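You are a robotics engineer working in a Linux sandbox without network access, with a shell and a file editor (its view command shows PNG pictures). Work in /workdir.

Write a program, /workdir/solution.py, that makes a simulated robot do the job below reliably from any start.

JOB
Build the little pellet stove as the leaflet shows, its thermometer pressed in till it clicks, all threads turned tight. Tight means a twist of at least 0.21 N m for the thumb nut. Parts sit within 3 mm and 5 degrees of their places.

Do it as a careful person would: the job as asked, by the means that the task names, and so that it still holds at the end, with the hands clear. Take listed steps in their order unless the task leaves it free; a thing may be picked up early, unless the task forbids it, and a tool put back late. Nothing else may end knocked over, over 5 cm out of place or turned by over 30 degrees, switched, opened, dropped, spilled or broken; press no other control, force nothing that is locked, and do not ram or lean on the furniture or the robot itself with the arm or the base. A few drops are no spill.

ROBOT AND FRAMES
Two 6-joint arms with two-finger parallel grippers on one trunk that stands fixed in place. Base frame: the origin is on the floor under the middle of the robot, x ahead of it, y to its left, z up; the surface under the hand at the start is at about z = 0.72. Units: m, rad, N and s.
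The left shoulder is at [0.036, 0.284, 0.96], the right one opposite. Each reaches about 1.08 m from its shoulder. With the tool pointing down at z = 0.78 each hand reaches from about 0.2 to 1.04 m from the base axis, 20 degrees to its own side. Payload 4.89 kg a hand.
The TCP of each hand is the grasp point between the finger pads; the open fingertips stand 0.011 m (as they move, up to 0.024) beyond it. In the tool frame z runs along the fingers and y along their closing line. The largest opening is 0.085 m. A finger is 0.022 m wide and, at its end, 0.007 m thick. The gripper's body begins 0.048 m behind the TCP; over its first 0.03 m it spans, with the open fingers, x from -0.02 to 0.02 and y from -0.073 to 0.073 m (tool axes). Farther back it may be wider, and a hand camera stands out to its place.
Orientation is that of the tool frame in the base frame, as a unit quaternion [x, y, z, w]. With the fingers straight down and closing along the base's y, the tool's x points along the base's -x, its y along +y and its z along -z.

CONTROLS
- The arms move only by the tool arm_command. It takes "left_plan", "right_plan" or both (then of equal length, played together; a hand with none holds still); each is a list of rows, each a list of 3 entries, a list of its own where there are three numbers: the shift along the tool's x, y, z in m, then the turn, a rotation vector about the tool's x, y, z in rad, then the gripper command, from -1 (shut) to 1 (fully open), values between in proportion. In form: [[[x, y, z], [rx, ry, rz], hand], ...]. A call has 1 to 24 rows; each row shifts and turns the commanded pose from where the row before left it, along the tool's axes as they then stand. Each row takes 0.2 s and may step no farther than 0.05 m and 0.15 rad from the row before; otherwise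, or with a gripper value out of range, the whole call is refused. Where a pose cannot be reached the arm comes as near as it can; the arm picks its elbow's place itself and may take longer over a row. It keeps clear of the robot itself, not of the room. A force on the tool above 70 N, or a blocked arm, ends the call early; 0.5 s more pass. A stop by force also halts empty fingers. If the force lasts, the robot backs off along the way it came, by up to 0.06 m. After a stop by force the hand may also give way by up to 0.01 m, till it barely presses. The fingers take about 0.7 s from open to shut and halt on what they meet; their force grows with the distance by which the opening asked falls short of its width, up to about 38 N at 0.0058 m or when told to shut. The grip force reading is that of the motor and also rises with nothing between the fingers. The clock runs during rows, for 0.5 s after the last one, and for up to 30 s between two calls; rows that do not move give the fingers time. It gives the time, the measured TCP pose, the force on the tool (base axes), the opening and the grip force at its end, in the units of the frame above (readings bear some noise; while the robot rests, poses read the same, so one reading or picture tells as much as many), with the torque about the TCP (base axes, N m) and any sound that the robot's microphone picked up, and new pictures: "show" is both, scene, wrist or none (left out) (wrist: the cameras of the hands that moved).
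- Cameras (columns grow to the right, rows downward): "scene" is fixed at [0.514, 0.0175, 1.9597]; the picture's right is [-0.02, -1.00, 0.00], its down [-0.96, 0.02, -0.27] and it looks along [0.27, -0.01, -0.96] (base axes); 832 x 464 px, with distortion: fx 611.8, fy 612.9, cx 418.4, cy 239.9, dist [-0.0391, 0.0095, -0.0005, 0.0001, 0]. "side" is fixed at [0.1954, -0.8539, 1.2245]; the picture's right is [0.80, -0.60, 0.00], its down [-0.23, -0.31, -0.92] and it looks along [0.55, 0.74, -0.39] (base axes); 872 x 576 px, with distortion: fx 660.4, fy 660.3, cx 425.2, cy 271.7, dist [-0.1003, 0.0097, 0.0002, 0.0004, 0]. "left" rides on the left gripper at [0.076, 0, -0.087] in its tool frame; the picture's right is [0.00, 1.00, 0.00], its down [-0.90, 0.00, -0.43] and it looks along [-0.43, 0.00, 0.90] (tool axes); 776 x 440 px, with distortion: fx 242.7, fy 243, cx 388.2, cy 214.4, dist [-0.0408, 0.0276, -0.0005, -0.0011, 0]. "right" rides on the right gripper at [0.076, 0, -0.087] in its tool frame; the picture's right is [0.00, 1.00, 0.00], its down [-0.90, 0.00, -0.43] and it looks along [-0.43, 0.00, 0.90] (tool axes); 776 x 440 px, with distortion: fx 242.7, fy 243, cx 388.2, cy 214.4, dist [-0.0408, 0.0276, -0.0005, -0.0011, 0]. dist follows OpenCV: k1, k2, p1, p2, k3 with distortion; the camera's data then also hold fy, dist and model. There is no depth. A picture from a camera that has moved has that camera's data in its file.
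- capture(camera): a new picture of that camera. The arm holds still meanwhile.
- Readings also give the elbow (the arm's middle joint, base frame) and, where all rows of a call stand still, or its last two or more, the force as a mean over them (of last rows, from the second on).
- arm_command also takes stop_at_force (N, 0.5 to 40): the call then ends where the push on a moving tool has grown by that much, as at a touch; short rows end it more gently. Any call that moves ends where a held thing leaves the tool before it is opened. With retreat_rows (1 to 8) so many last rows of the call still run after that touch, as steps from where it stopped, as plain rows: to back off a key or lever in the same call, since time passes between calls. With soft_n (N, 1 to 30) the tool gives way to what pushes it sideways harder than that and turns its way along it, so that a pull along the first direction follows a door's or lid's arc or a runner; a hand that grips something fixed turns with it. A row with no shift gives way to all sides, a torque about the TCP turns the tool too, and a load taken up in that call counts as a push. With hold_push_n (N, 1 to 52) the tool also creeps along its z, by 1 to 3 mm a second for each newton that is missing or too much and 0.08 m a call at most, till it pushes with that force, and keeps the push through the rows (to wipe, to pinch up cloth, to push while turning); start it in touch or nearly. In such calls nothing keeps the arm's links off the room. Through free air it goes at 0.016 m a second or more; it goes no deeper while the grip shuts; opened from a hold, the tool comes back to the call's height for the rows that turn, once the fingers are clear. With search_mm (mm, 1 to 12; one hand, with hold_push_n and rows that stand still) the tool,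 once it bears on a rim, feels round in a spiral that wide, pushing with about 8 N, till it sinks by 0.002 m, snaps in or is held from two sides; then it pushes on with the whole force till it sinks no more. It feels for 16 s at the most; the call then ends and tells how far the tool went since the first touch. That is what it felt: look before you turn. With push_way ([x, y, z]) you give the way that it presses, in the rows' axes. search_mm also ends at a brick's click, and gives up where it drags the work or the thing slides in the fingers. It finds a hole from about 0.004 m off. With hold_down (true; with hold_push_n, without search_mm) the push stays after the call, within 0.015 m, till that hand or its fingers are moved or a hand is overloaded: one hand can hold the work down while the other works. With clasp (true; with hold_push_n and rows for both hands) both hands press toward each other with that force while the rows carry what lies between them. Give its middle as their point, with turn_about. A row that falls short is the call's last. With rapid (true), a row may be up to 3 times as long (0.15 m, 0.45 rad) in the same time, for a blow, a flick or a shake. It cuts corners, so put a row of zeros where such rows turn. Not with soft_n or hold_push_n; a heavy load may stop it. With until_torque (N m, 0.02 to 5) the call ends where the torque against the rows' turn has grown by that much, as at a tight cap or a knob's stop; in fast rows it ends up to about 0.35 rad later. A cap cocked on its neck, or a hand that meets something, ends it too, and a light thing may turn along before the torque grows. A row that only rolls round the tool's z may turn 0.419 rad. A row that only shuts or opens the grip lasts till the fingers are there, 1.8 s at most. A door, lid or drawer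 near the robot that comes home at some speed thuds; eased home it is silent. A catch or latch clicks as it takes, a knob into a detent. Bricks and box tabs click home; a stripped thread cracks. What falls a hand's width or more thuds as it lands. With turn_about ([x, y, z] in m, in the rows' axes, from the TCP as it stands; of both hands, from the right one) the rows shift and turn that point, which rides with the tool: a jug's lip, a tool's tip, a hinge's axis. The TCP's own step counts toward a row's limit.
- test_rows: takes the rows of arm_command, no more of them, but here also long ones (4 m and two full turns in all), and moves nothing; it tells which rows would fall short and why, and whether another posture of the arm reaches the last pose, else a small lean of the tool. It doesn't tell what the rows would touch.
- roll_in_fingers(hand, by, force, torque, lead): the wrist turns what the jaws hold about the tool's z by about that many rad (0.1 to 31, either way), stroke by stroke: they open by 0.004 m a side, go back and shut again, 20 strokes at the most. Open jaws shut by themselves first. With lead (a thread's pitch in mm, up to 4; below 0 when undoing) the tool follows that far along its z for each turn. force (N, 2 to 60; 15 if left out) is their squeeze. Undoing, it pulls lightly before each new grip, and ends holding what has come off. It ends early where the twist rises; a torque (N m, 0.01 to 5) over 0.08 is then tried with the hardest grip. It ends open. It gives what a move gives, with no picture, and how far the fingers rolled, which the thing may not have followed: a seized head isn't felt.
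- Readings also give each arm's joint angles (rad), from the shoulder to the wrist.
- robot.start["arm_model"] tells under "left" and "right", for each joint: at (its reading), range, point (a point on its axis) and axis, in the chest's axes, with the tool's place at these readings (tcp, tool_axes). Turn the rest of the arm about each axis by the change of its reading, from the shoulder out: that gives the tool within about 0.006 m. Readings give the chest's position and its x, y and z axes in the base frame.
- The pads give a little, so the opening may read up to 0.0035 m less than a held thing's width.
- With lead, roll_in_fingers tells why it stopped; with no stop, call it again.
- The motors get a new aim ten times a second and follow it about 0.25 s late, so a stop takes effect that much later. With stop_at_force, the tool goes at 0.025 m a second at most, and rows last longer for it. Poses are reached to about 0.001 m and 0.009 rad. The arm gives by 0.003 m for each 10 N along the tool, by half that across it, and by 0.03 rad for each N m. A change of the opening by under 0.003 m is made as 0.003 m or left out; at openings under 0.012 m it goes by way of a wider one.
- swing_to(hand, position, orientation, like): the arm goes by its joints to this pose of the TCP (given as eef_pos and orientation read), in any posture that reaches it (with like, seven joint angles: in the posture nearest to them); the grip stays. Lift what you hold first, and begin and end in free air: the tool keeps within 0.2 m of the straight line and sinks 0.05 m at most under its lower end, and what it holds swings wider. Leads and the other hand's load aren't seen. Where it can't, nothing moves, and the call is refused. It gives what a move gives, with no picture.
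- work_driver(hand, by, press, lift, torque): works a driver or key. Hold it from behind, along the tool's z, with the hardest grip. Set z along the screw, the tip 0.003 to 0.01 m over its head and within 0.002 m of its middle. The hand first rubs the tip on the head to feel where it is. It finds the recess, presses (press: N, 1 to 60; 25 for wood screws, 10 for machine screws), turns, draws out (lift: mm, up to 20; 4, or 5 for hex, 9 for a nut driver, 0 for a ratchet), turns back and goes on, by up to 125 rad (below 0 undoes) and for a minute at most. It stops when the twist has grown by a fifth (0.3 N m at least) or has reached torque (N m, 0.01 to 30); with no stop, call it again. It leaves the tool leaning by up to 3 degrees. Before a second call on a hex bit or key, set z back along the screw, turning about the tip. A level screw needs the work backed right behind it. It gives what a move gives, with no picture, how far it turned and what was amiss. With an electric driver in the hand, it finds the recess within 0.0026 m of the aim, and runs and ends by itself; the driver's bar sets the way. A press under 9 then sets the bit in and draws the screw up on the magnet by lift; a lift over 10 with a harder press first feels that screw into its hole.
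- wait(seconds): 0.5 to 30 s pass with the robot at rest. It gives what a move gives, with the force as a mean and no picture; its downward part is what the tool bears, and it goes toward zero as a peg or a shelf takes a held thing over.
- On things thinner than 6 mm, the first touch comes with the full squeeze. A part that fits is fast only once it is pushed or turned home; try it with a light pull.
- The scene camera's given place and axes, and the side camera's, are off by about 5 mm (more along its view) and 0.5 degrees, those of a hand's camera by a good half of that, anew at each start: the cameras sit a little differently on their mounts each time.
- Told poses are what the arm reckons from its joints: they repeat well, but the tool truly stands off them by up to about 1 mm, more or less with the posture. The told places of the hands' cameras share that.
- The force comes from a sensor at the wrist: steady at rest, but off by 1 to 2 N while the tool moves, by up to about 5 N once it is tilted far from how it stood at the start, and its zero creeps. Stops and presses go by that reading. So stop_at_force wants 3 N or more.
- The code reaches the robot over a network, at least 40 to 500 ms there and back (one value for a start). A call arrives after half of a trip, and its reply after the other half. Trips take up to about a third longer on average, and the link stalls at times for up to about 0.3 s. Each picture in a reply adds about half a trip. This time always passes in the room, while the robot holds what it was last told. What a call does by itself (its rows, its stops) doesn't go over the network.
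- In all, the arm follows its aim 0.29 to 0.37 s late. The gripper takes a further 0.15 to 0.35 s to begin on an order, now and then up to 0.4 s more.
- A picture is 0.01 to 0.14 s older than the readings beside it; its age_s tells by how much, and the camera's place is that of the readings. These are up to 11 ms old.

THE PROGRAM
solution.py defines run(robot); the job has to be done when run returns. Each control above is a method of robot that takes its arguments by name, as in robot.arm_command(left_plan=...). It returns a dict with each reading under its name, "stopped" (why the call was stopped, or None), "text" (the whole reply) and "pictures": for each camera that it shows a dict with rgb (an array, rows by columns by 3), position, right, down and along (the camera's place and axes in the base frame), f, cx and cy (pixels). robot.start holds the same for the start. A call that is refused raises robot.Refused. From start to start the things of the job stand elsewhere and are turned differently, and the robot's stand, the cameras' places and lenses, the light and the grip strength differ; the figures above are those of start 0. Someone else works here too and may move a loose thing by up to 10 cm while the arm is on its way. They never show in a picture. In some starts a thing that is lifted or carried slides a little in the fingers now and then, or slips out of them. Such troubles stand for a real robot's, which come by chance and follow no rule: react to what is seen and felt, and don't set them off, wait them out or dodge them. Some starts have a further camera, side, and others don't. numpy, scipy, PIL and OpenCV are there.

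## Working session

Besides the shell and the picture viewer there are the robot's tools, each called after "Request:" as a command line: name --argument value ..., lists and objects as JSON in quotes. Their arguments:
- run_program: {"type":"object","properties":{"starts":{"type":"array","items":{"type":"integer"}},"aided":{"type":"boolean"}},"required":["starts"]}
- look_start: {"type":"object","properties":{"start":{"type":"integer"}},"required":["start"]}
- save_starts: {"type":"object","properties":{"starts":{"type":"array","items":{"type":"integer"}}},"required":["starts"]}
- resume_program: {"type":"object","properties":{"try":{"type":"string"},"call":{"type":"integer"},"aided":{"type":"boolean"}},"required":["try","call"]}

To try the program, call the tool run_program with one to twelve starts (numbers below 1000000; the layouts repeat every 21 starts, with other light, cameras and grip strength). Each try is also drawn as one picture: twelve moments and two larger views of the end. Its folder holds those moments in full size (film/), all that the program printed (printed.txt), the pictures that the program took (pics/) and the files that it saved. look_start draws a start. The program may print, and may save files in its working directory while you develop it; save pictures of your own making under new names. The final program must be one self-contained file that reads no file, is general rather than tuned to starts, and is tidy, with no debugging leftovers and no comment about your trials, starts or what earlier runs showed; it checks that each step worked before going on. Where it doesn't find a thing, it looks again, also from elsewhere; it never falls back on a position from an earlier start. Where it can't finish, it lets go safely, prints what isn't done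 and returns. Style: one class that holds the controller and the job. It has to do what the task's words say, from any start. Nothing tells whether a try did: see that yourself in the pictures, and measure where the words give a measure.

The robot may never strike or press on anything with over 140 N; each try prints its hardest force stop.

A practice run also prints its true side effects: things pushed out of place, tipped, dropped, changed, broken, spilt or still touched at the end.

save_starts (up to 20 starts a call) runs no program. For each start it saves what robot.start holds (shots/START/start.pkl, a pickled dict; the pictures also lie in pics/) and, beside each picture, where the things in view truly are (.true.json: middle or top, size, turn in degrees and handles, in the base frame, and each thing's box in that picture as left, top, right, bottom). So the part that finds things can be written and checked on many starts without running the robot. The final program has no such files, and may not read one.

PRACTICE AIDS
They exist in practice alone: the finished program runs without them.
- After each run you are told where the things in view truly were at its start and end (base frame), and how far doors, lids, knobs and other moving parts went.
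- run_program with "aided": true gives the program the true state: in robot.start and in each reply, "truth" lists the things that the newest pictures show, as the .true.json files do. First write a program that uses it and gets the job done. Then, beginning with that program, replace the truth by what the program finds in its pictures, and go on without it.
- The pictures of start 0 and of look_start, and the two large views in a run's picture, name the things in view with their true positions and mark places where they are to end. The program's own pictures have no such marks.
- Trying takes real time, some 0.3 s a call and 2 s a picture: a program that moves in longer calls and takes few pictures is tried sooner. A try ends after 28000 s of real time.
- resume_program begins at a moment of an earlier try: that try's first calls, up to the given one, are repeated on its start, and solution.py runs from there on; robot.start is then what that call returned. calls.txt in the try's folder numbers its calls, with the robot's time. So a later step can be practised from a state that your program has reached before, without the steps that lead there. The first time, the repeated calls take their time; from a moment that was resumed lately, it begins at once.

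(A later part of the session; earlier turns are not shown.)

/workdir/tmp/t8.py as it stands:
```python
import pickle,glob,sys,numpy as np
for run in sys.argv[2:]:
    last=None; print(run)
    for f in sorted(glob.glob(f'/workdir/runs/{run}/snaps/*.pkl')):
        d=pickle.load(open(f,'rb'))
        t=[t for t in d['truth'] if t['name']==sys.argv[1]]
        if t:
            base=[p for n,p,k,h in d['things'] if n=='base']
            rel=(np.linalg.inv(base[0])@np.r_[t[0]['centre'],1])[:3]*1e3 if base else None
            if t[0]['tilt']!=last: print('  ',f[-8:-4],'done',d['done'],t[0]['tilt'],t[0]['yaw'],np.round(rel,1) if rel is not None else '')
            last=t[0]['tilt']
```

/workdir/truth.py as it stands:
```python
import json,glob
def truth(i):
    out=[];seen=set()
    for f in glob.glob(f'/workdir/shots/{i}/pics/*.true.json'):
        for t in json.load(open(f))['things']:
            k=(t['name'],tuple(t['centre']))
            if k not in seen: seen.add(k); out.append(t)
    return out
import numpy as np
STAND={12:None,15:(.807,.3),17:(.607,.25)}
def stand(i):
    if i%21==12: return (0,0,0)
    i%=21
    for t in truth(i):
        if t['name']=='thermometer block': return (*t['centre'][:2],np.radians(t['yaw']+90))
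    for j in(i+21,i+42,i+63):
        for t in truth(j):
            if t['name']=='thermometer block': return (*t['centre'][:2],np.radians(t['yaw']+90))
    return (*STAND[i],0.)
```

```bash
cd /workdir && ./py tmp/t8.py 'flame guard' $(cd runs; ls -d 036_* 033_*) 2>&1 | awk '/start/{print; next} $3>=4{print}' | cut -c1-100 | head -150
```

```text
033_start210
   0206 done 4 0 -90.0 [60.  -0.5 96. ]
   0208 done 4 1 -90.0 [59.3 -0.8 80. ]
   0254 done 4 0 -90.0 [59.3 -0.7 56. ]
033_start211
   0260 done 4 0 -88.0 [61.7  0.9 96. ]
   0337 done 6 6 -93.0 [57.2  2.9 56. ]
   0366 done 6 5 -104.0 [60.  -0.1 56. ]
   0375 done 6 0 -104.0 [62.  -0.5 56. ]
033_start212
   0306 done 4 0 89.0 [60.  -0.4 96. ]
   0367 done 5 6 89.0 [56.   2.3 56. ]
   0384 done 6 0 89.0 [61.4  1.9 56. ]
033_start213
   0191 done 4 0 -90.0 [60.6  0.8 96. ]
033_start214
   0258 done 4 0 -90.0 [58.6 -0.  96. ]
   0260 done 4 1 -90.0 [60.6 -0.9 80. ]
   0374 done 4 0 -90.0 [63.5 -3.9 71. ]
033_start215
   0192 done 4 0 -95.0 [57.4 -0.7 97. ]
033_start216
   0303 done 4 0 90.0 [62.1  0.4 94. ]
   0305 done 4 1 90.0 [60.3  0.1 78. ]
   0387 done 4 0 90.0 [62.2  0.3 56. ]
033_start217
   0177 done 4 0 90.0 [59.6 -0.4 95. ]
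   0179 done 4 2 90.0 [59.6  1.7 82. ]
   0255 done 6 6 90.0 [62.6 -2.4 56. ]
   0264 done 6 2 90.0 [59.7 -2.4 56. ]
033_start218
   0439 done 4 0 -106.0 [59.8 -3.4 98. ]
   0620 done 6 6 -104.0 [62.5 -1.1 56. ]
   0640 done 6 0 -102.0 [59.4 -1.1 56. ]
033_start219
   0208 done 4 7 -72.0 [ 163.3 -313.3   32. ]
   0226 done 4 2 82.0 [60.  12.5 92. ]
   0284 done 4 5 82.0 [58.3 11.  64. ]
   0301 done 4 1 82.0 [59.2 12.5 96. ]
   0303 done 4 0 82.0 [59.9 12.3 79. ]
   0347 done 4 5 82.0 [58.4 10.  64. ]
   0350 done 4 4 82.0 [57.9 14.  83. ]
   0385 done 4 5 82.0 [58.4 10.1 63. ]
   0410 done 4 1 82.0 [59.3 12.5 95. ]
   0412 done 4 0 82.0 [58.7 15.3 79. ]
   0444 done 4 5 82.0 [59.1 12.2 64. ]
   0481 done 4 0 82.0 [60.   0.5 97. ]
   0483 done 4 1 82.0 [59.6  0.7 80. ]
   0511 done 4 0 82.0 [59.1 -0.3 56. ]
033_start225
   0329 done 4 4 -51.0 [ 279.5 -274.3   32. ]
   0337 done 4 1 74.0 [59.7  1.  96. ]
   0339 done 4 0 74.0 [59.7  1.  79. ]
   0372 done 4 6 74.0 [58.4 -1.4 56. ]
   0444 done 6 0 75.0 [60.5 -0.2 56. ]
033_start229
   0223 done 4 4 -81.0 [ 149.2 -358.3   32. ]
   0232 done 4 0 -97.0 [57.3 -1.5 96. ]
   0274 done 4 3 -98.0 [58.  -0.4 56. ]
   0341 done 6 6 -98.0 [62. -1. 56.]
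   0350 done 6 0 -98.0 [58.8 -0.5 56. ]
036_start233
   0219 done 4 0 88.0 [58.4 -2.9 94. ]
036_start235
   0214 done 4 0 -90.0 [61.   0.8 96. ]
036_start241
   0194 done 4 1 -91.0 [59.4 -0.7 95. ]
   0196 done 4 0 -91.0 [59.4 -0.7 79. ]
   0263 done 5 6 -91.0 [58.9 -1.5 56. ]
   0280 done 6 0 -91.0 [60.1 -1.7 56. ]
   0319 done 6 6 -91.0 [57. -2. 56.]
036_start242
   0210 done 4 0 -93.0 [60.7 -0.9 95. ]
   0259 done 4 6 -93.0 [57.2 -1.3 56. ]
   0316 done 6 2 -93.0 [60.7 -1.1 56. ]
   0325 done 6 4 -93.0 [59.2 -1.9 56. ]
   0334 done 6 0 -93.0 [59.7 -1.2 56. ]
   0375 done 6 5 -93.0 [57.9 -0.7 56. ]
   0402 done 7 6 -93.0 [57.4 -1.1 56. ]
036_start243
   0178 done 4 90 -38.0 [  86.  -169.8    1. ]
036_start244
   0219 done 4 0 85.0 [60.7  2.  94. ]
   0279 done 4 1 85.0 [62.9 -2.9 70. ]
   0282 done 4 0 85.0 [59.4  2.8 78. ]
   0316 done 4 6 85.0 [58.3  0.8 56. ]
   0376 done 6 0 85.0 [60.1 -0.3 56. ]
036_start245
   0209 done 4 0 -90.0 [60.4 -0.1 96. ]
   0241 done 4 5 -90.0 [61.4  0.3 56. ]
   0285 done 6 0 -90.0 [60.1  0.2 56. ]
036_start246
   0260 done 4 4 -53.0 [ 284.  -273.6   32. ]
   0270 done 4 0 74.0 [61.   0.8 94. ]
   0328 done 4 1 74.0 [59.1  0.2 77. ]
   0391 done 4 0 74.0 [64.  -2.5 70. ]
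   0394 done 4 1 74.0 [57.8  0.9 77. ]
   0447 done 4 5 74.0 [61.6  9.  63. ]
   0451 done 4 3 74.0 [ 58.2   2.8 100. ]
   0516 done 4 2 74.0 [60.3 -0.7 56. ]
   0674 done 6 6 74.0 [58.6 -1.3 56. ]
   0703 done 6 2 75.0 [59.9 -1.2 56. ]
   0801 done 7 0 75.0 [61.6 -0.4 56. ]
036_start247
   0204 done 4 0 -92.0 [59.3 -0.4 95. ]
   0244 done 4 5 -92.0 [60.1  1.6 56. ]
   0288 done 6 0 -92.0 [58.1  1.7 56. ]
036_start248
   0187 done 4 0 91.0 [59.5  0.4 96. ]
036_start249
   0189 done 4 0 -90.0 [60.7 -1.6 96. ]
   0250 done 5 3 -90.0 [59.2 -2.6 56. ]
   0318 done 7 6 -90.0 [57.2 -2.1 56. ]
036_start251
   0226 done 4 0 -98.0 [59.7  1.2 94. ]
```

```bash
cd /workdir && sed -n 340,356p runs/036_start245/log.txt | cut -c1-260; sed -n 438,447p runs/036_start245/log.txt | cut -c1-200; grep -h "pressed" runs/036_*/log.txt | cut -c1-90
```

```text
[446]   parent hood 0.65 (-0.0 -0.3 0.0 | 0.00 0.00 -0.00)
[449]     miss (-0.0 -0.5 -0.7 | 0.07 -0.18 0.20)
[450]    * arm_command {'stop_at_force': 4} stopped in row 11 (left hand): the force on the tool changed by as much as was asked; the commanded pose now lies on the row's line, as far along as the tool got ["left joints allow a turn about the tool's z of: [0.1
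[450]   lowered F [-0.4 -1.5  0.7] M [ 0.17 -0.17  0.01] [ 0.167 -0.503 17.792]
[451]   lowered F [-3.1  0.5 15.7] M [ 0.17 -0.01  0.  ] [ 0.358 -0.4    9.999]
[452]   hold 0.87* (0.2 -0.2 0.0 | -0.00 -0.01 -0.00) 0.88 (0.2 -0.2 0.0 | -0.00 -0.03 -0.00) 0.87 (0.3 -0.2 -0.2 | -0.00 -0.33 -0.00) F [-3.   0.3 15.5]
[452]   before release [ 0.527 -0.275  9.98 ] 0.4
[458]    * arm_command {'stop_at_force': 4} stopped in row 17 (left hand): the force on the tool changed by as much as was asked; the commanded pose now lies on the row's line, as far along as the tool got ["left joints allow a turn about the tool's z of: [3.3
[459]   pressed 15 7.2 [-0.2 -1.5 14.8] []
[460]   pressed 25 5.8 [-2.  -0.8 24.9] []
[461]    * arm_command {'hold_push_n': 35, 'push_way': [0.007999840003199714, -1.599968000639943e-05, 0.9999680006399873]} stopped in row 4 (left hand): the force on the tool passed its limit at 70 N (the readings are from after the stop); the commanded pose i
[461]   pressed 35 -1.0 [ 0.2 -0.8  1.3] ['heard: snap']
[467]   parent hood 0.81 (-0.1 0.1 0.0 | 0.00 0.00 0.06)
[467]   seat thermometer 0.79 0.78 [ 1.104 -0.444  0.285] 2.0 err [ 0.4 -0.6  0.4] tilt 0 yaw -86.0
[467] == checkpoint step 9 thermometer t 1426.5 real 1710
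[470]   find base 0.63 of [0.63] (853.1 80.1 720.0 | 0.00 0.00 0.11) 
[470] take front right lean 11 skew 0 width 0.049 open 0.079
[589]   hold 0.72* (0.3 -0.1 0.6 | -0.00 -0.00 0.00) 0.72 (-0.0 -0.1 0.9 | -0.00 -0.05 -0.00) 0.85 (-1.3 -0.2 2.0 | -0.00 -1.31 -0.00) F [ 1.1 -2.3  8.4]
[589]   before release [ 0.321 -0.061  5.107] 0.3
[594]    * arm_command {'stop_at_force': 4} stopped in row 18 (left hand): the force on the tool changed by as much as was asked; the commanded pose now lies on the row's line, as far along as the too
[595]   pressed 15 -0.6 [-0.7 -2.3 13.7] []
[596]   pressed 25 -0.4 [-1.8 -0.9 25.6] []
[597]    * arm_command {} stopped in row 6 (left hand): the held thing left the tool; the commanded pose is now the measured one ["left joints allow a turn about the tool's z of: [3.316, -2.618]", 'st
[602]   parent hood 0.81 (-0.3 -0.0 0.0 | 0.00 0.00 -0.05)
[602]   seat chimney 0.95 0.98 [ 0.251  0.35  -0.434] 0.4 err [-0.3 -0.2 -0.4] tilt 0 yaw 39.0
[602] == checkpoint step 13 chimney t 1756.2 real 1989
[602] take cowl left lean 0 skew 0 width 0.054 open 0.084
[404]   pressed 15 6.2 [-1.3  2.1 14.9] []
[405]   pressed 25 -1.3 [-3.4  3.7 24.1] ['heard: snap']
[506]   pressed 15 6.4 [-2.4  0.7 14.8] []
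[507]   pressed 25 -0.9 [-0.8  0.7 22.4] []
[428]   pressed 15 5.8 [-2.5  0.6 15.9] []
[429]   pressed 25 -1.8 [-2.5  1.3 19. ] ['heard: snap']
[654]   pressed 15 -0.2 [-1.4 -0.5 11.2] []
[655]   pressed 25 -1.3 [-3.1  0.6 25.5] []
[428]   pressed 15 7.0 [-2.5  0.5 15.7] []
[429]   pressed 25 5.5 [-3.8  0.3 24.8] []
[430]   pressed 35 -1.4 [-4.4 -1.3 35.5] ['heard: snap']
[535]   pressed 15 6.0 [ 0.7  1.4 14.4] []
[536]   pressed 25 -0.2 [ 3.2  0.4 26. ] []
[472]   pressed 15 6.9 [-1.9  0.7 14.4] []
[473]   pressed 25 5.7 [-3.5  1.5 24.3] []
[474]   pressed 35 -1.3 [-7.2  4.9 35.8] ['heard: snap']
[579]   pressed 15 0.0 [ 0.4  0.  10.2] []
[580]   pressed 25 -0.5 [-0.8  1.  25.6] []
[532]   pressed 15 5.8 [-3.1  2.9 14.1] []
[533]   pressed 25 -0.8 [-5.3  6.4 25.7] ['heard: snap']
[642]   pressed 15 -0.1 [-2.6  2.1 14.8] []
[643]   pressed 25 -0.3 [-4.2  2.7 25.6] []
[459]   pressed 15 7.2 [-0.2 -1.5 14.8] []
[460]   pressed 25 5.8 [-2.  -0.8 24.9] []
[461]   pressed 35 -1.0 [ 0.2 -0.8  1.3] ['heard: snap']
[595]   pressed 15 -0.6 [-0.7 -2.3 13.7] []
[596]   pressed 25 -0.4 [-1.8 -0.9 25.6] []
[866]   pressed 15 6.7 [ 0.3 -1.1 13.8] []
[867]   pressed 25 -1.1 [-1.1 -1.6 22. ] ['heard: snap']
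[978]   pressed 15 1.7 [ 2.8  0.6 11.2] []
[979]   pressed 25 -0.2 [ 0.9  0.5 24.6] []
[421]   pressed 15 6.6 [-2.2  1.3 15.8] []
[422]   pressed 25 -0.7 [-3.3  2.  24.8] ['heard: snap']
[531]   pressed 15 5.1 [ 0.8  1.6 14.3] []
[532]   pressed 25 -0.3 [-0.7  1.8 24.5] []
[394]   pressed 15 5.2 [ 0.4  2.5 15.3] []
[395]   pressed 25 -1.5 [-0.8  3.8 24.6] ['heard: snap']
[498]   pressed 15 6.5 [-1.5  1.  14.2] []
[499]   pressed 25 -0.7 [-4.   1.2 24.5] []
[386]   pressed 15 6.8 [-1.7 -1.4 14.7] []
[387]   pressed 25 5.8 [-2.8 -1.5 24.6] []
[388]   pressed 35 -1.0 [-5.8 -5.6 34.1] ['heard: snap']
[532]   pressed 15 -1.1 [-1.1  0.4 15.1] []
[533]   pressed 25 -1.3 [-2.6  0.9 24.7] []
[509]   pressed 15 7.2 [-2.3  1.6 14.3] []
[510]   pressed 25 6.2 [-4.5  2.6 25.1] []
[511]   pressed 35 -1.2 [-6.4  3.5 34.6] ['heard: snap']
[628]   pressed 15 0.6 [-2.   2.  12.4] []
[629]   pressed 25 -0.2 [-3.7  2.4 25.6] []
```

```bash
cd /workdir; ls; wc -l src/*.py; cat lg.sh; cat tmp/t8.py; cat tmp/off.py
```

```text
base0.py
build.py
dev.py
geo.py
lg.sh
mont.py
pics
py
runs
shots
simall.sh
solution.py
src
src_bak_033
start0
sub.py
tmp
truth.py
zoom.py
   235 src/a_geometry.py
   104 src/b_models.py
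   207 src/c_arm.py
    56 src/c_steps.py
   307 src/c_vision.py
   202 src/d_control.py
   255 src/e_find.py
   403 src/f_job.py
   399 src/g_seat.py
    43 src/z_dev.py
  2211 total
#!/bin/bash
# lg.sh RUN [from-call] [to-call]; V=1 verbose
awk -v f=${2:-0} -v t=${3:-99999} '{n=substr($1,2)+0; if (n>=f && n<=t) print}' runs/$1/log.txt | { if [ -z "$V" ]; then grep -vE "    probe|    snug|last look|  width|miss |\* arm_command \{'stop_at_force': (4|10|18|25)\}|\* arm_command \{'hold_push|\* roll_in"; else cat; fi; } | sed -e "s/the force on the tool changed by as much as was asked.*/force/" -e 's/ | -\?0.00 -\?0.00 / | /g' -e 's/ tilt 0//' -e 's/; the commanded.*//' | cut -c1-${W:-170}
import pickle,glob,sys,numpy as np
for run in sys.argv[2:]:
    last=None; print(run)
    for f in sorted(glob.glob(f'/workdir/runs/{run}/snaps/*.pkl')):
        d=pickle.load(open(f,'rb'))
        t=[t for t in d['truth'] if t['name']==sys.argv[1]]
        if t:
            base=[p for n,p,k,h in d['things'] if n=='base']
            rel=(np.linalg.inv(base[0])@np.r_[t[0]['centre'],1])[:3]*1e3 if base else None
            if t[0]['tilt']!=last: print('  ',f[-8:-4],'done',d['done'],t[0]['tilt'],t[0]['yaw'],np.round(rel,1) if rel is not None else '')
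            last=t[0]['tilt']
import sys,glob,pickle,time; sys.path.insert(0,'/workdir')
exec(''.join(open(f).read() for f in sorted(glob.glob('/workdir/src/[a-y]*.py')))+open('/workdir/src/z_dev.py').read())
from truth import *
def LOG(*a): pass
def tpose(t):
    k=NAMES[t['name']]; sh=SHAPES[k]; P=flat(*t['centre'][:2],np.radians(t['yaw']+90),t['centre'][2])@frame(turn=Y*-np.radians(t['tilt']))
    mid=(sh.low+sh.high)/2
    if k=='cowl': mid=np.array([0,0,.0225])
    return k,P@frame(-mid)
def world(i):
    b=StoveBuilder(Record(start=pickle.load(open(f'/workdir/shots/{i}/start.pkl','rb'))))
    s=stand(i)
    if i%21==12: home=flat(.58,-.6,np.radians(-46))
    else: home=flat(*s)@frame((.1265,-.17,0))
    b.base=b.add('base',home); b.base.seated=True; b.table=b.home=home
    b.add('stand',home@frame((-.1265,.17,0)))
    T={}
    for j in (i,i+21,i+42,i+63):
        for t in truth(j):
            if t['name'] in NAMES and NAMES[t['name']]!='stand' and not any(n==t['name'] and size(np.subtract(c,t['centre']))<.012 for n,c in T): T[t['name'],tuple(t['centre'])]=t
    for t in T.values():
        k,P=tpose(t); b.add(k,P if k in PLATE_PLACES else ground_of(P))
    if b.named('guard'): b.add('rack',ground_of(b.named('guard')[0].pose@inverse(PLATE_PLACES['guard'])))
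    for hand in SIDES:
        poses = (b.rest_pose(hand, heading * SIDES[hand]) for heading in np.arange(-0.3, -1.2, -0.15))
        b.rests[hand] = next((p for p in poses if b.clearance(hand, [p], WIDEST) > 0.035), b.rests[hand])
    return b
def state(run,n):
    b=StoveBuilder(Record(start=pickle.load(open('/workdir/shots/0/start.pkl','rb'))))
    c,d=pickle.load(open(f'/workdir/runs/{run}/state_{n}.pkl','rb')); b.__dict__.update(d)
    for t in b.things: t.shape=SHAPES[t.name]; t.taken_at=t.pose
    b.done=STEPS[:len(b.done)]
    b.base.shape = model(BASE + [moved(s, st.place[:3, 3]) for st in b.done for s in SHAPES[st.name].solids], 5)
    return b
def snap(run,n):
    d=pickle.load(open(f'/workdir/runs/{run}/snaps/{n:04d}.pkl','rb'))
    b=StoveBuilder(Record(start=pickle.load(open('/workdir/shots/0/start.pkl','rb'))))
    b.hand,b.tools,b.width,b.in_hand,b.table=d['hand'],d['tools'],d['width'],d['in_hand'],d['table']; b.done=STEPS[:d['done']]
    for name,pose,known,held in d['things']:
        t=b.add(name,pose); t.known=known
        if held: b.load=t
        if name=='base': b.base=t; t.shape=model(BASE + [moved(s, st.place[:3, 3]) for st in b.done for s in SHAPES[st.name].solids], 5)
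    v=Record(**d['view']); v.image=cv2.imread(f'/workdir/runs/{run}/snaps/{n:04d}.png')[...,::-1].astype('f4')+12.5
    v.hands=[(gripper(round(min(WIDEST,b.width),3)),b.tools[h]) for h in ([b.hand] if d['camera'] in SIDES else SIDES)]
    b.mounts[d['camera']]=v.mount; DEV.truth=d['truth']
    return b,v
```

```bash
cd /workdir; cat src/f_job.py
```

```text
    # ------------------------------------------------------------ planning

    def opening_for(self, hand, thing, pose, grasp, margins=(0.03, 0.018, 0.01), room=0.002):
        """The widest of these openings with which the hand comes clear to a grasp of the thing at this pose, and shuts."""
        tool, room = pose @ grasp.pose, min(room, grasp.room)
        way = [tool, tool @ frame(Z * -0.02), tool @ frame(Z * -0.04), backed_off(hand, tool), shifted(tool, Z * LIFT)]
        gap = partial(self.clearance, hand, without=[thing])
        for opening in np.minimum(WIDEST, grasp.width + np.array((0.015,) if grasp.skew else margins)):
            if gap(way, opening) > room and all(gap([tool], width) > room / 2 for width in np.arange(grasp.width, opening, 0.008)):
                return opening
        return None

    def pickings(self, thing, pose, goals, most_lean=STEEPEST):
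        """The ways (hand, grasp, goals) to take a thing at this pose and tip it as the goals lie, the easiest first."""
        options, goals = grasps(thing.name, bool(has_fallen(pose))), np.array(goals)
        tools = pose @ np.array([grasp.pose for grasp in options])
        slopes = -np.array([grasp.held[:3, 2] for grasp in options]) @ goals[:, 2, :3].T
        leans = np.arccos(np.clip([-tools[:, 2, 2], slopes.max(1)], -1, 1))
        crowding = np.zeros(len(options))
        for (shape, place), side in product(self.scenery(thing), (1, -1)):
            if apart(place, pose) < 0.1 + size(shape.high):
                fingers = tools @ np.array([(0, side * (grasp.width / 2 + 0.015), 0.018, 1) for grasp in options])[..., None]
                crowding += 15 * (0.025 - distance(shape, carry(inverse(place), fingers[:, :3, 0]))).clip(0, 0.02)
        ways = [(options[k].cost + 3 * leans[:, k].max() + crowding[k] + arm.strain + 0.3 * bearing(hand, pose[:3, 3])[1], hand, k)
                for hand, k in product(SIDES, np.flatnonzero(leans.max(0) < most_lean + 0.09)) if (arm := posture(hand, tools[k]))]
        for _, hand, k in sorted(ways):
            arm = arm_balls(hand, tools[k])
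            if np.min(distance(thing.shape, carry(inverse(pose), arm[:, :3])) - arm[:, 3]) > 0.003:
                yield hand, options[k], goals[slopes[k] > slopes[k].max() - 0.005]

    def plan(self, thing, goals, pose=None, most_lean=STEEPEST, above=0.04, look_ahead=False):
        """A hand, a grasp and one of the goals, such that the thing can be taken and put there; None if there is none."""
        pose, most_strain = thing.pose if pose is None else pose, 0.4 if most_lean else 0.55
        for hand, grasp, fitting in self.pickings(thing, pose, goals, most_lean):
            arms = [(posture(hand, shifted(goal @ grasp.held, Z * above)), goal) for goal in fitting]
            ends = [goal for arm, goal in sorted((a for a in arms if a[0] and a[0].strain < most_strain), key=lambda a: a[0].strain)]
            opening = ends and self.opening_for(hand, thing, pose, grasp)
            holding = Record(pose=grasp.held, width=grasp.width, room=grasp.room, skew=0)
            for goal in ends if opening else ():
                if ((look_ahead or self.opening_for(hand, thing, goal, holding, (RELEASE,), 0.0005))
                        and any(True for _ in windings(hand, pose @ grasp.held, goal @ grasp.held))):
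                    return Record(hand=hand, grasp=grasp, opening=opening, goal=goal)
        return None

    def takers(self, thing, pose, rest):
        """The hands that can take the thing at this pose in such a way that it may be set down as rest says."""
        hands = set()
        for hand, grasp, _ in islice(self.pickings(thing, pose, self.alike(thing.name, rest)), 400):
            if hand not in hands and self.opening_for(hand, thing, pose, grasp):
                hands.add(hand)
                yield hand

    @staticmethod
    def alike(name, pose):
        """The poses in which the part looks just as in this one."""
        sides = LIKE_SIDES.get(name, 1)
        return [pose @ frame(turn=Z * 2 * np.pi * k / sides) for k in range(sides)]

    # ------------------------------------------------------------ handling

    def take(self, thing, make_plan):
        """Grips a thing as make_plan says, following it if it has been moved. Gives the plan; None if there is none."""
        self.errand, balked = None, 0
        for _ in range(8):
            if not thing.known:
                self.search(thing)
            plan, expected = make_plan(), thing.pose
            if not plan:
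                return None
            LOG('take', thing.name, plan.hand, 'lean', round(np.degrees(lean_of(thing.pose @ plan.grasp.pose))), 'skew', round(np.degrees(plan.grasp.skew)), 'width', plan.grasp.width, 'open', round(plan.opening, 3)) #D
            self.use(plan.hand)
            self.opening[self.hand] = plan.opening
            before = backed_off(self.hand, thing.pose @ plan.grasp.pose)
            tricky = thing.name in ('guard', 'nut') or has_fallen(thing.pose) or lean_of(before) > 0.5
            views = self.look_across(before) if tricky else []
            self.travel(before)
            views.append(self.look())
            if not self.find_near(thing, views[-1]):
                thing.known = False
                continue
            if len(views) > 1:
                shifts = (0, 0.012, -0.012, 0.024, -0.024) if thing.name == 'guard' else (0,)  # its slots look like its ends
                pose, sureness = surest(self.rate(thing, views, thing.pose @ frame(Y * shift)) for shift in shifts)
                LOG('  both', round(sureness, 2), POSE(pose), TRUE(thing.name, pose)) #D
                thing.pose = pose if sureness > 0.45 else thing.pose
            if (apart(thing.pose, expected) < 0.012 and angle_between(thing.pose, expected) < 0.12
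                    and self.opening_for(self.hand, thing, thing.pose, plan.grasp, [plan.opening - plan.grasp.width], 0.001)):
                if self.close_on(thing, plan.grasp, balked < 2):
                    return plan
                balked += 1
                thing.known = balked % 3 > 0
        raise RuntimeError(f'the {thing.name} could not be gripped')

    def is_between_fingers(self, thing):
        pose, share = fit([self.look()], thing.shape, thing.pose, (0.01, 0.01, 0.001, 0, 0, 0.03), self.scenery(thing),
                          (10, 5, 2.5, 1.5))
        LOG('  last look', round(share, 2), POSE(inverse(thing.pose) @ pose)) #D
        return share > 0.33 and apart(pose, thing.pose) < 0.004

    def close_on(self, thing, grasp, look_first):
        """Goes in to the grasp and closes the fingers with their full force. If the thing isn't there, backs out again."""
        opening, tool = self.opening[self.hand], thing.pose @ grasp.pose
        self.move(tool @ frame(Z * -0.04))
        if not self.move(tool, 0.005, stop_at_force=8) and (not look_first or self.is_between_fingers(thing)):
            self.set_fingers(grasp.width - 0.007 if grasp.width > 0.02 else 0.0)
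            slide = carry(inverse(self.tool), tool[:3, 3]) * (1, 0, 1)
            if grasp.skew:
                LOG('  jammed', self.width, self.force) #D
                self.move(shifted(self.tool, Z * 0.1 * grasp.skew), 0.004)
            LOG('  width', self.width, POSE(inverse(tool) @ self.tool)) #D
            if abs(self.width - grasp.width) < 0.0028:
                self.load, self.in_hand, self.held_width = thing, frame(slide) @ inverse(grasp.held), self.width
                thing.taken_at = thing.pose
                return True
            self.set_fingers(opening)
        LOG('  backing out', self.reply['stopped']) #D
        self.move(backed_off(self.hand, tool))
        return False

    def lift(self, height=LIFT):
        in_slot = self.load.name in PLATE_PLACES and tilt_of(self.load.pose) < 0.2
        self.move(shifted(self.tool, (self.load.pose[:3, 2] if in_slot else Z) * height), 0.006)

    def check_hold(self, view, enough=0.3):
        """Finds how the load truly sits between the fingers: about as it did before, unless it has clearly slid or swung."""
        load, pivot = self.load, self.tool @ frame(Z * (fingertip(self.width) - 0.008))
        down = -Z @ pivot[:3, :3]
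        pivot = pivot @ frame(turn=Y * np.arctan2(down[0], down[2]))
        freedoms = (0.0006, 0.0006, 0.004, ()), (0.0006, 0.008, 0.006, (20, 9, 5)), (0.004, 0.004, 0.06, (14, 9, 5))
        fits = [fit([view], load.shape, load.pose, (aside, 0.001, slide, 0.002, swing, 0.005), self.scenery(load),
                    (*reaches, 3, 2, 1.5), pivot=pivot)
                for aside, slide, swing, reaches in freedoms[:1 if load.name == 'guard' else None]]
        doubts = (0, 0.1, 0.25) if size(load.shape.high - load.shape.low) < 0.15 else (0, 0.06, 0.1)
        pose, share = fits[np.argmax([share - doubt for (_, share), doubt in zip(fits, doubts)])]
        LOG('  hold', *(f'{s:.2f}{"*" * (p is pose)} ' + POSE(inverse(pivot) @ p @ inverse(load.pose) @ pivot) for p, s in fits), 'F', self.force) #D
        if share > enough:
            turned = read_needle(view, pose) if load.name == 'thermometer' else pose
            load.pose = turned if angle_between(turned, pose) < 0.3 else pose
            self.in_hand = inverse(self.tool) @ load.pose

    def back_off(self):
        self.move(backed_off(self.hand, self.tool))

    def bring_fingertips(self, poses, opening=0.0):
        """Brings an empty hand to the first of these poses that one reaches with ease, and gives that pose."""
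        for pose in poses:
            for hand in self.hands_for(pose[:3, 3]):
                if (arm := posture(hand, pose)) and arm.strain < 0.12 and self.clearance(hand, [pose], opening) > 0.004:
                    self.use(hand)
                    self.set_fingers(opening)
                    self.travel(pose)
                    return pose
        raise RuntimeError('no hand gets its fingertips there')

    def put_down(self, goal):
        """Sets the load down. Unless it then stands upright, it has to be found anew."""
        thing = self.load
        self.travel(shifted(goal, Z * 0.03) @ inverse(self.in_hand))
        self.check_hold(self.look())
        self.move(shifted(goal, Z * 0.004) @ inverse(self.in_hand), 0.005, stop_at_force=6)
        self.move(shifted(goal, Z * -0.004) @ inverse(self.in_hand), CREEPING, stop_at_force=4)
        self.release(self.held_width + 0.012)
        thing.pose = thing.taken_at = goal
        self.back_off()
        thing.known = not has_fallen(goal) and self.find_near(thing, self.look())

    def free_spots(self, thing, rest, hands, keep_clear=()):
        """Poses for a thing that lies as rest says on the bare table, off the other things and the lanes in keep_clear.

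        Near and roomy ones come first. A part that has fallen is also brought well within reach of these hands.
        """
        def radius(spot):
            return min(bearing(hand, spot)[1] for hand in hands)

        def remoteness(option):
            spot, margin = option
            return size(spot - thing.pose[:3, 3]) + 3 * fallen * max(0, radius(spot) - 0.62) + 0.015 / margin

        fallen = has_fallen(thing.pose)
        pitch, border, margins = (0.04, 0.07, (0.06, 0.035, 0.018)) if fallen else (0.02, 0.04, (0.035, 0.018))
        spots = carry(self.table, [(x, y, 0) for x in np.arange(-0.36, 0.2, pitch) for y in np.arange(-0.56, 0.57, pitch)])
        turns = np.radians([0, 30, -30, 60, -60, 90, -90, 120, -120, 150, -150, 180]) + yaw_of(thing.pose)
        outlines = [(turn, footprint(thing.shape, [flat(0, 0, turn) @ rest], 0))
                    for turn in turns[:1 if thing.name in ROUND and not has_fallen(rest) else None]]
        taken = {margin: [footprint(shape, [pose], margin) for shape, pose in self.scenery(thing)]
                 + [footprint(shape, poses, margin + 0.01) for shape, poses in keep_clear] for margin in margins}
        options = product([spot for spot in spots if radius(spot) < 1.0], margins)
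        for (spot, margin), (turn, outline) in product(sorted(options, key=remoteness), outlines):
            own = outline + spot[:2].astype(np.float32)
            corners = carry(inverse(self.table), np.insert(own[:, 0], 2, TABLE, 1))[:, :2]
            if np.all(abs(corners) < np.subtract(TABLE_HALF, border)) and not any(overlap(own, other) for other in taken[margin]):
                yield flat(*spot[:2], turn) @ rest

    def transfer(self, thing, make_plan):
        plan = self.take(thing, make_plan)
        if not plan:
            raise RuntimeError(f'the {thing.name} is out of reach')
        LOG('park', thing.name, POSE(plan.goal), 'tilt', round(np.degrees(tilt_of(plan.goal))), 'lean', round(np.degrees(lean_of(plan.goal @ plan.grasp.held)))) #D
        self.lift()
        self.put_down(plan.goal)

    def park(self, thing, is_handy, keep_clear=()):
        """Moves a part to a free spot from which it can be fitted, or at least a stage toward that."""
        def can_reach_stage(pose, rest):
            spots = [flat(*middle_of(thing.shape, pose)[:2], turn) @ rest for turn in np.arange(8) * np.pi / 4]
            goals = [goal for spot in spots[:8 if has_fallen(rest) else 1] for goal in self.alike(thing.name, spot)]
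            return any(self.takers(thing, pose, rest)) and self.plan(thing, goals, pose)

        def leads_on(better, pose):
            tips_over = better and all(abs(tilt_of(pose) - tilt_of(fall)) > 0.01 for fall in FALLS[thing.name])
            return tips_over or is_handy(pose) or any(can_reach_stage(pose, rest) for rest in better)

        def way_left(pose):
            """Grows with the distance from the nearer arm, and as the hood turns its back on that arm."""
            heading, radius = min((bearing(hand, pose[:3, 3]) for hand in SIDES), key=lambda way: way[1])
            return radius + 0.1 * (thing.name == 'hood') * angle_between(pose, frame(turn=Z * heading))

        def goals():
            stages = STAGES[thing.name] if has_fallen(thing.pose) else STAGES[thing.name][:1]
            for stage, rest in enumerate(stages):
                if hands := list(self.takers(thing, thing.pose, rest)):
                    spots = list(islice(self.free_spots(thing, rest, hands, keep_clear), 200 if has_fallen(rest) else 1500))
                    yield from islice(filter(partial(leads_on, stages[:stage]), spots), 20 if has_fallen(thing.pose) else 300)
                    if not has_fallen(thing.pose):
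                        yield from sorted((pose for pose in spots if way_left(pose) < way_left(thing.pose) - 0.04), key=way_left)

        self.make_room(thing)
        self.transfer(thing, lambda: next(filter(None, (self.plan(thing, self.alike(thing.name, pose)) for pose in goals())), None))

    def make_room(self, thing):
        """If the hands can't get at a part, moves the neighbour that is in their way."""
        def plan_with(pose):
            before, other.pose = other.pose, pose
            plan, other.pose = self.plan(thing, [thing.pose], look_ahead=True), before
            return plan

        if self.plan(thing, [thing.pose], look_ahead=True):
            return
        others = [t for t in self.things if t.name in STAGES and t is not thing and t.known and on_table(t.shape, t.pose)]
        for other in sorted(others, key=lambda other: apart(other.pose, thing.pose))[:3]:
            if (plan := plan_with(frame(-Z))) and self.plan(other, [other.pose], look_ahead=True):
                way = [thing.pose @ plan.grasp.pose @ frame(Z * -back) for back in (0, 2 * BACK)]
                self.make_handy(other, lambda pose: plan_with(pose) and self.is_handy(other, pose), [(gripper(WIDEST), way)])
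                return

    def make_handy(self, thing, is_handy, keep_clear=()):
        """Brings a part where it can be taken for its step. Thermometer and guard don't stand on the bare table."""
        if thing.name == 'thermometer':
            self.stow(thing)
        elif thing.name != 'guard':
            self.park(thing, is_handy, keep_clear)
        elif has_fallen(thing.pose):
            self.transfer(thing, lambda: self.plan(thing, [self.base.pose @ GUARD_PROP]))
        else:
            self.draw_rack(thing, is_handy)

    def draw_rack(self, guard, is_handy):
        """Grips the guard askew, as the arm is too short to grip it squarely, and draws its rack a little nearer by it."""
        rack = self.named('rack')[0]

        def make_plan():
            way = unit((shoulder(self.hands_for(guard.pose[:3, 3])[0]) - guard.pose[:3, 3]) * (1, 1, 0))
            moves = product(np.arange(0.015, 0.041, 0.005), np.radians([0, 10, -10, 20, -20]))
            for length, turn in sorted(moves, key=lambda move: move[0] + 0.05 * abs(move[1])):
                motion = frame(rack.pose[:3, 3] + way * length, Z * turn) @ frame(-rack.pose[:3, 3])
                plan = is_handy(motion @ guard.pose)
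                for skew in np.radians([3, -3, 6, -6, 9, -9, 12, -12, 15, -15]) if plan else ():
                    askew = plan.grasp.pose @ frame(turn=X * skew)
                    grasp = Record(**{**vars(plan.grasp), 'pose': askew, 'held': askew})
                    opening = self.opening_for(plan.hand, guard, guard.pose, grasp, (0.018,))
                    if opening:
                        LOG('  draw rack', length, turn, skew) #D
                        return Record(hand=plan.hand, grasp=grasp, opening=opening, motion=motion,
                                      end=motion @ guard.pose @ plan.grasp.pose)
            return None

        plan = self.take(guard, make_plan)
        if not plan:
            raise RuntimeError('the guard is out of reach')
        before = self.load.pose
        self.move(plan.end, 0.002)
        self.release(plan.opening)
        guard.pose = before
        for thing in self.things:
            if thing is rack or (thing.name in PLATE_PLACES and not on_table(thing.shape, thing.pose)):
                thing.pose = plan.motion @ thing.pose
        self.back_off()

    # ------------------------------------------------------------ the base

    def is_handy(self, thing, pose):
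        """The plan by which a part at this pose can easily be brought to a seat of its kind in its turn; else None."""
        plans = (self.plan(thing, self.alike(step.name, self.places[k >= HOOD_STEP] @ step.place), pose,
                           min(step.most_lean, HANDY_LEAN), look_ahead=True)
                 for k, step in enumerate(STEPS) if step.name == thing.name and k >= len(self.done))
        return next(filter(None, plans), None)

    def awkwardness(self, step, base_pose):
        """A cost that grows with how far a hand has to lean to reach the seat, and if that hand can't fetch the part."""
        top = base_pose @ step.place @ frame(Z * (step.above + SHAPES[step.name].high[2]))
        costs, off_centre = [1.0], -0.05 * Y * (step.name == 'guard')
        for hand, lean in product(SIDES, np.radians([0, 7.5, 15, 22.5, 30])):
            axis = X if step.name == 'guard' else np.append(direction(bearing(hand, top[:3, 3])[0] - yaw_of(top) - np.pi / 2), 0)
            arms = (posture(hand, top @ frame(off_centre * side, axis * lean * side) @ DOWN) for side in (1, -1))
            fetches = all(bearing(hand, thing.pose[:3, 3])[1] < 1.08 for thing in self.named(step.name))
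            cost = 0.2 * lean ** 2 + (0 if fetches else 1 if step.name == 'guard' else 0.06)
            if cost < min(costs) and lean <= step.most_lean:
                costs += [cost + 4 * (step.name == 'nut') * max(0, 0.5 - arm.elbow) ** 2 for arm in arms if arm and arm.elbow > 0.3]
        return min(costs)

    def blockers(self, lane):
        """The things that are too near to a base that slides through these poses, and what it costs to move them."""
        back, found, cost = inverse(np.array(lane)), [], 0.0
        for thing in self.things:
            fixed = thing.name in ('stand', 'rack', 'hood') or not on_table(thing.shape, thing.pose)
            margin = 0.008 if fixed else 0.012 if thing.name in ('brick', 'grate') else 0.025
            if thing is not self.base and min(apart(pose, thing.pose) for pose in lane) < 0.22 + size(thing.shape.high):
                points = carry(thing.pose, thing.shape.points[::3])
                local = (points @ back[:, :3, :3].transpose(0, 2, 1) + back[:, None, :3, 3]).reshape(-1, 3)
                hemmed_in = thing.name == 'brick' and np.any(np.all(abs((back @ thing.pose)[:, :2, 3]) < (0.212, 0.135), 1))
                if hemmed_in or distance(BASE_SHADOW, local).min() < margin:
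                    found.append(thing)
                    cost += 9 if fixed else 0.2 if thing.name == 'thermometer' else 0.06
        return found, cost

    def work_place(self):
        """The best places for the base: the first one, to which it is drawn, and the last one, near to where it stood.

        The guard topples in its slot when the base slides, so the base is in its last place before the hood goes on.
        """
        def strain(pose, steps):
            return sum(self.awkwardness(step, pose) for step in steps)

        ends = [self.home @ frame(np.append((0.002 - STRAY) * direction(angle), 0), Z * turn)
                for angle, turn in product(np.radians(np.arange(-30, 31, 10)), np.radians(np.arange(-18, 19, 3)))]
        end = min(ends, key=lambda end: strain(end, STEPS[HOOD_STEP:]) + self.blockers([end])[1] + 0.1 * angle_between(end, self.home))
        drags = product((0, -0.06, 0.06), np.radians(np.arange(-30, 31, 15)), np.arange(0.011, 0.2, 0.01))
        best = Record(cost=np.inf)
        for offset, angle, length in sorted([(0, 0, 0), *drags], key=lambda drag: drag[2]):
            first = dragged(self.base.pose, offset, angle, length)
            last = first if apart(first, self.home) < STRAY else end
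            lane = line(self.base.pose, first) + line(first, last)
            blockers, cost = self.blockers(lane) if length else ([], 0.0)
            way = carry(inverse(first), last[:3, 3])
            cost += 0.3 * length + 0.1 * angle_between(first, self.home) + 9 * (angle_between(first, self.home) > SWING)
            cost += 0 if last is first else 0.15 + 9 * (way[0] < 0.03 or abs(pushing_offset(first, last)) > 0.05)
            for k, step in list(enumerate(STEPS))[GUARD_STEP:]:
                cost += self.awkwardness(step, first if k < HOOD_STEP else last) if cost < best.cost else 0
            if cost < best.cost:
                best = Record(cost=cost, first=first, last=last, lane=lane, offset=offset, blockers=blockers)
        LOG('work place', round(best.cost, 2), POSE(inverse(self.home) @ best.first), POSE(inverse(self.home) @ best.last), best.offset, [t.name for t in best.blockers]) #D
        return best

    def draw_near(self):
        """Draws the base toward the robot if the hands would else have to lean too far."""
        def make_plan():
            plan = self.plan(self.base, [place.first @ aside], self.base.pose @ aside, 0.3, look_ahead=True)
            if plan:
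                plan.grasp = Record(**{**vars(plan.grasp), 'pose': aside @ plan.grasp.pose, 'held': aside @ plan.grasp.held})
            return plan

        place = self.work_place()
        self.places, aside = (place.first, place.last), frame(Y * place.offset)
        if apart(place.first, self.base.pose) < 0.005:
            return
        for thing in place.blockers:
            self.make_handy(thing, partial(self.is_handy, thing), [(self.base.shape, place.lane)])
        plan = self.take(self.base, make_plan)
        if not plan:
            raise RuntimeError('the base is out of reach')
        self.move(place.first @ inverse(self.in_hand), 0.004)
        LOG('  dragged', self.force, self.moment, self.reply['stopped']) #D
        self.release(plan.opening)
        self.base.pose = ground_of(self.base.pose)
        self.back_off()
        self.find_base()
        LOG('  now', POSE(inverse(self.home) @ self.base.pose), POSE(inverse(place.first) @ self.base.pose)) #D
        if apart(self.base.pose, place.lane[0]) > 0.06:
            self.calibrate()

    def push_back(self):
        """Pushes the base back near to where it stood, with the shut fingers on the front edge of its plate."""
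        for _ in range(7):
            if self.home is None or apart(self.base.pose, self.home) < STRAY + 0.003:
                return
            start = self.base.pose
            goal = self.places[1] if apart(start, self.places[1]) > 0.015 else shifted(start, 0.012 * start[:3, 0])
            offset = np.clip(pushing_offset(start, goal), -0.07, 0.07)
            stop = between(start, goal, 1 / np.ceil(apart(start, goal) / 0.045))
            stroke = start[:3, :3] @ (((inverse(start) @ stop - np.eye(4))[:3] @ (-0.147, offset, 0, 1)) * (1, 1.3, 0) + 0.008 * X)
            tips = [frame((-0.147, offset, 0.0235), Y * -lean) @ DOWN @ frame((0.011, 0, -fingertip(0.0))) for lean in (0.6, 0.4, 0.25)]
            ahead = start[:3, 0]
            touch = shifted(self.bring_fingertips(shifted(start @ pose, 0.015 * Z - 0.012 * ahead) for pose in tips), 0.012 * ahead - 0.015 * Z)
            self.move(shifted(touch, -0.012 * ahead), 0.005, stop_at_force=8)
            self.move(touch, 0.004)
            self.move(shifted(touch, stroke), 0.004)
            LOG('  pushed', offset, self.force, self.reply['stopped']) #D
            self.base.pose = stop
            self.move(shifted(self.tool, -0.016 * ahead), 0.005)
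            self.back_off()
            self.find_base()
            LOG('back', POSE(inverse(self.home) @ self.base.pose), POSE(inverse(stop) @ self.base.pose)) #D
        raise RuntimeError('the base does not go back to its place')
```

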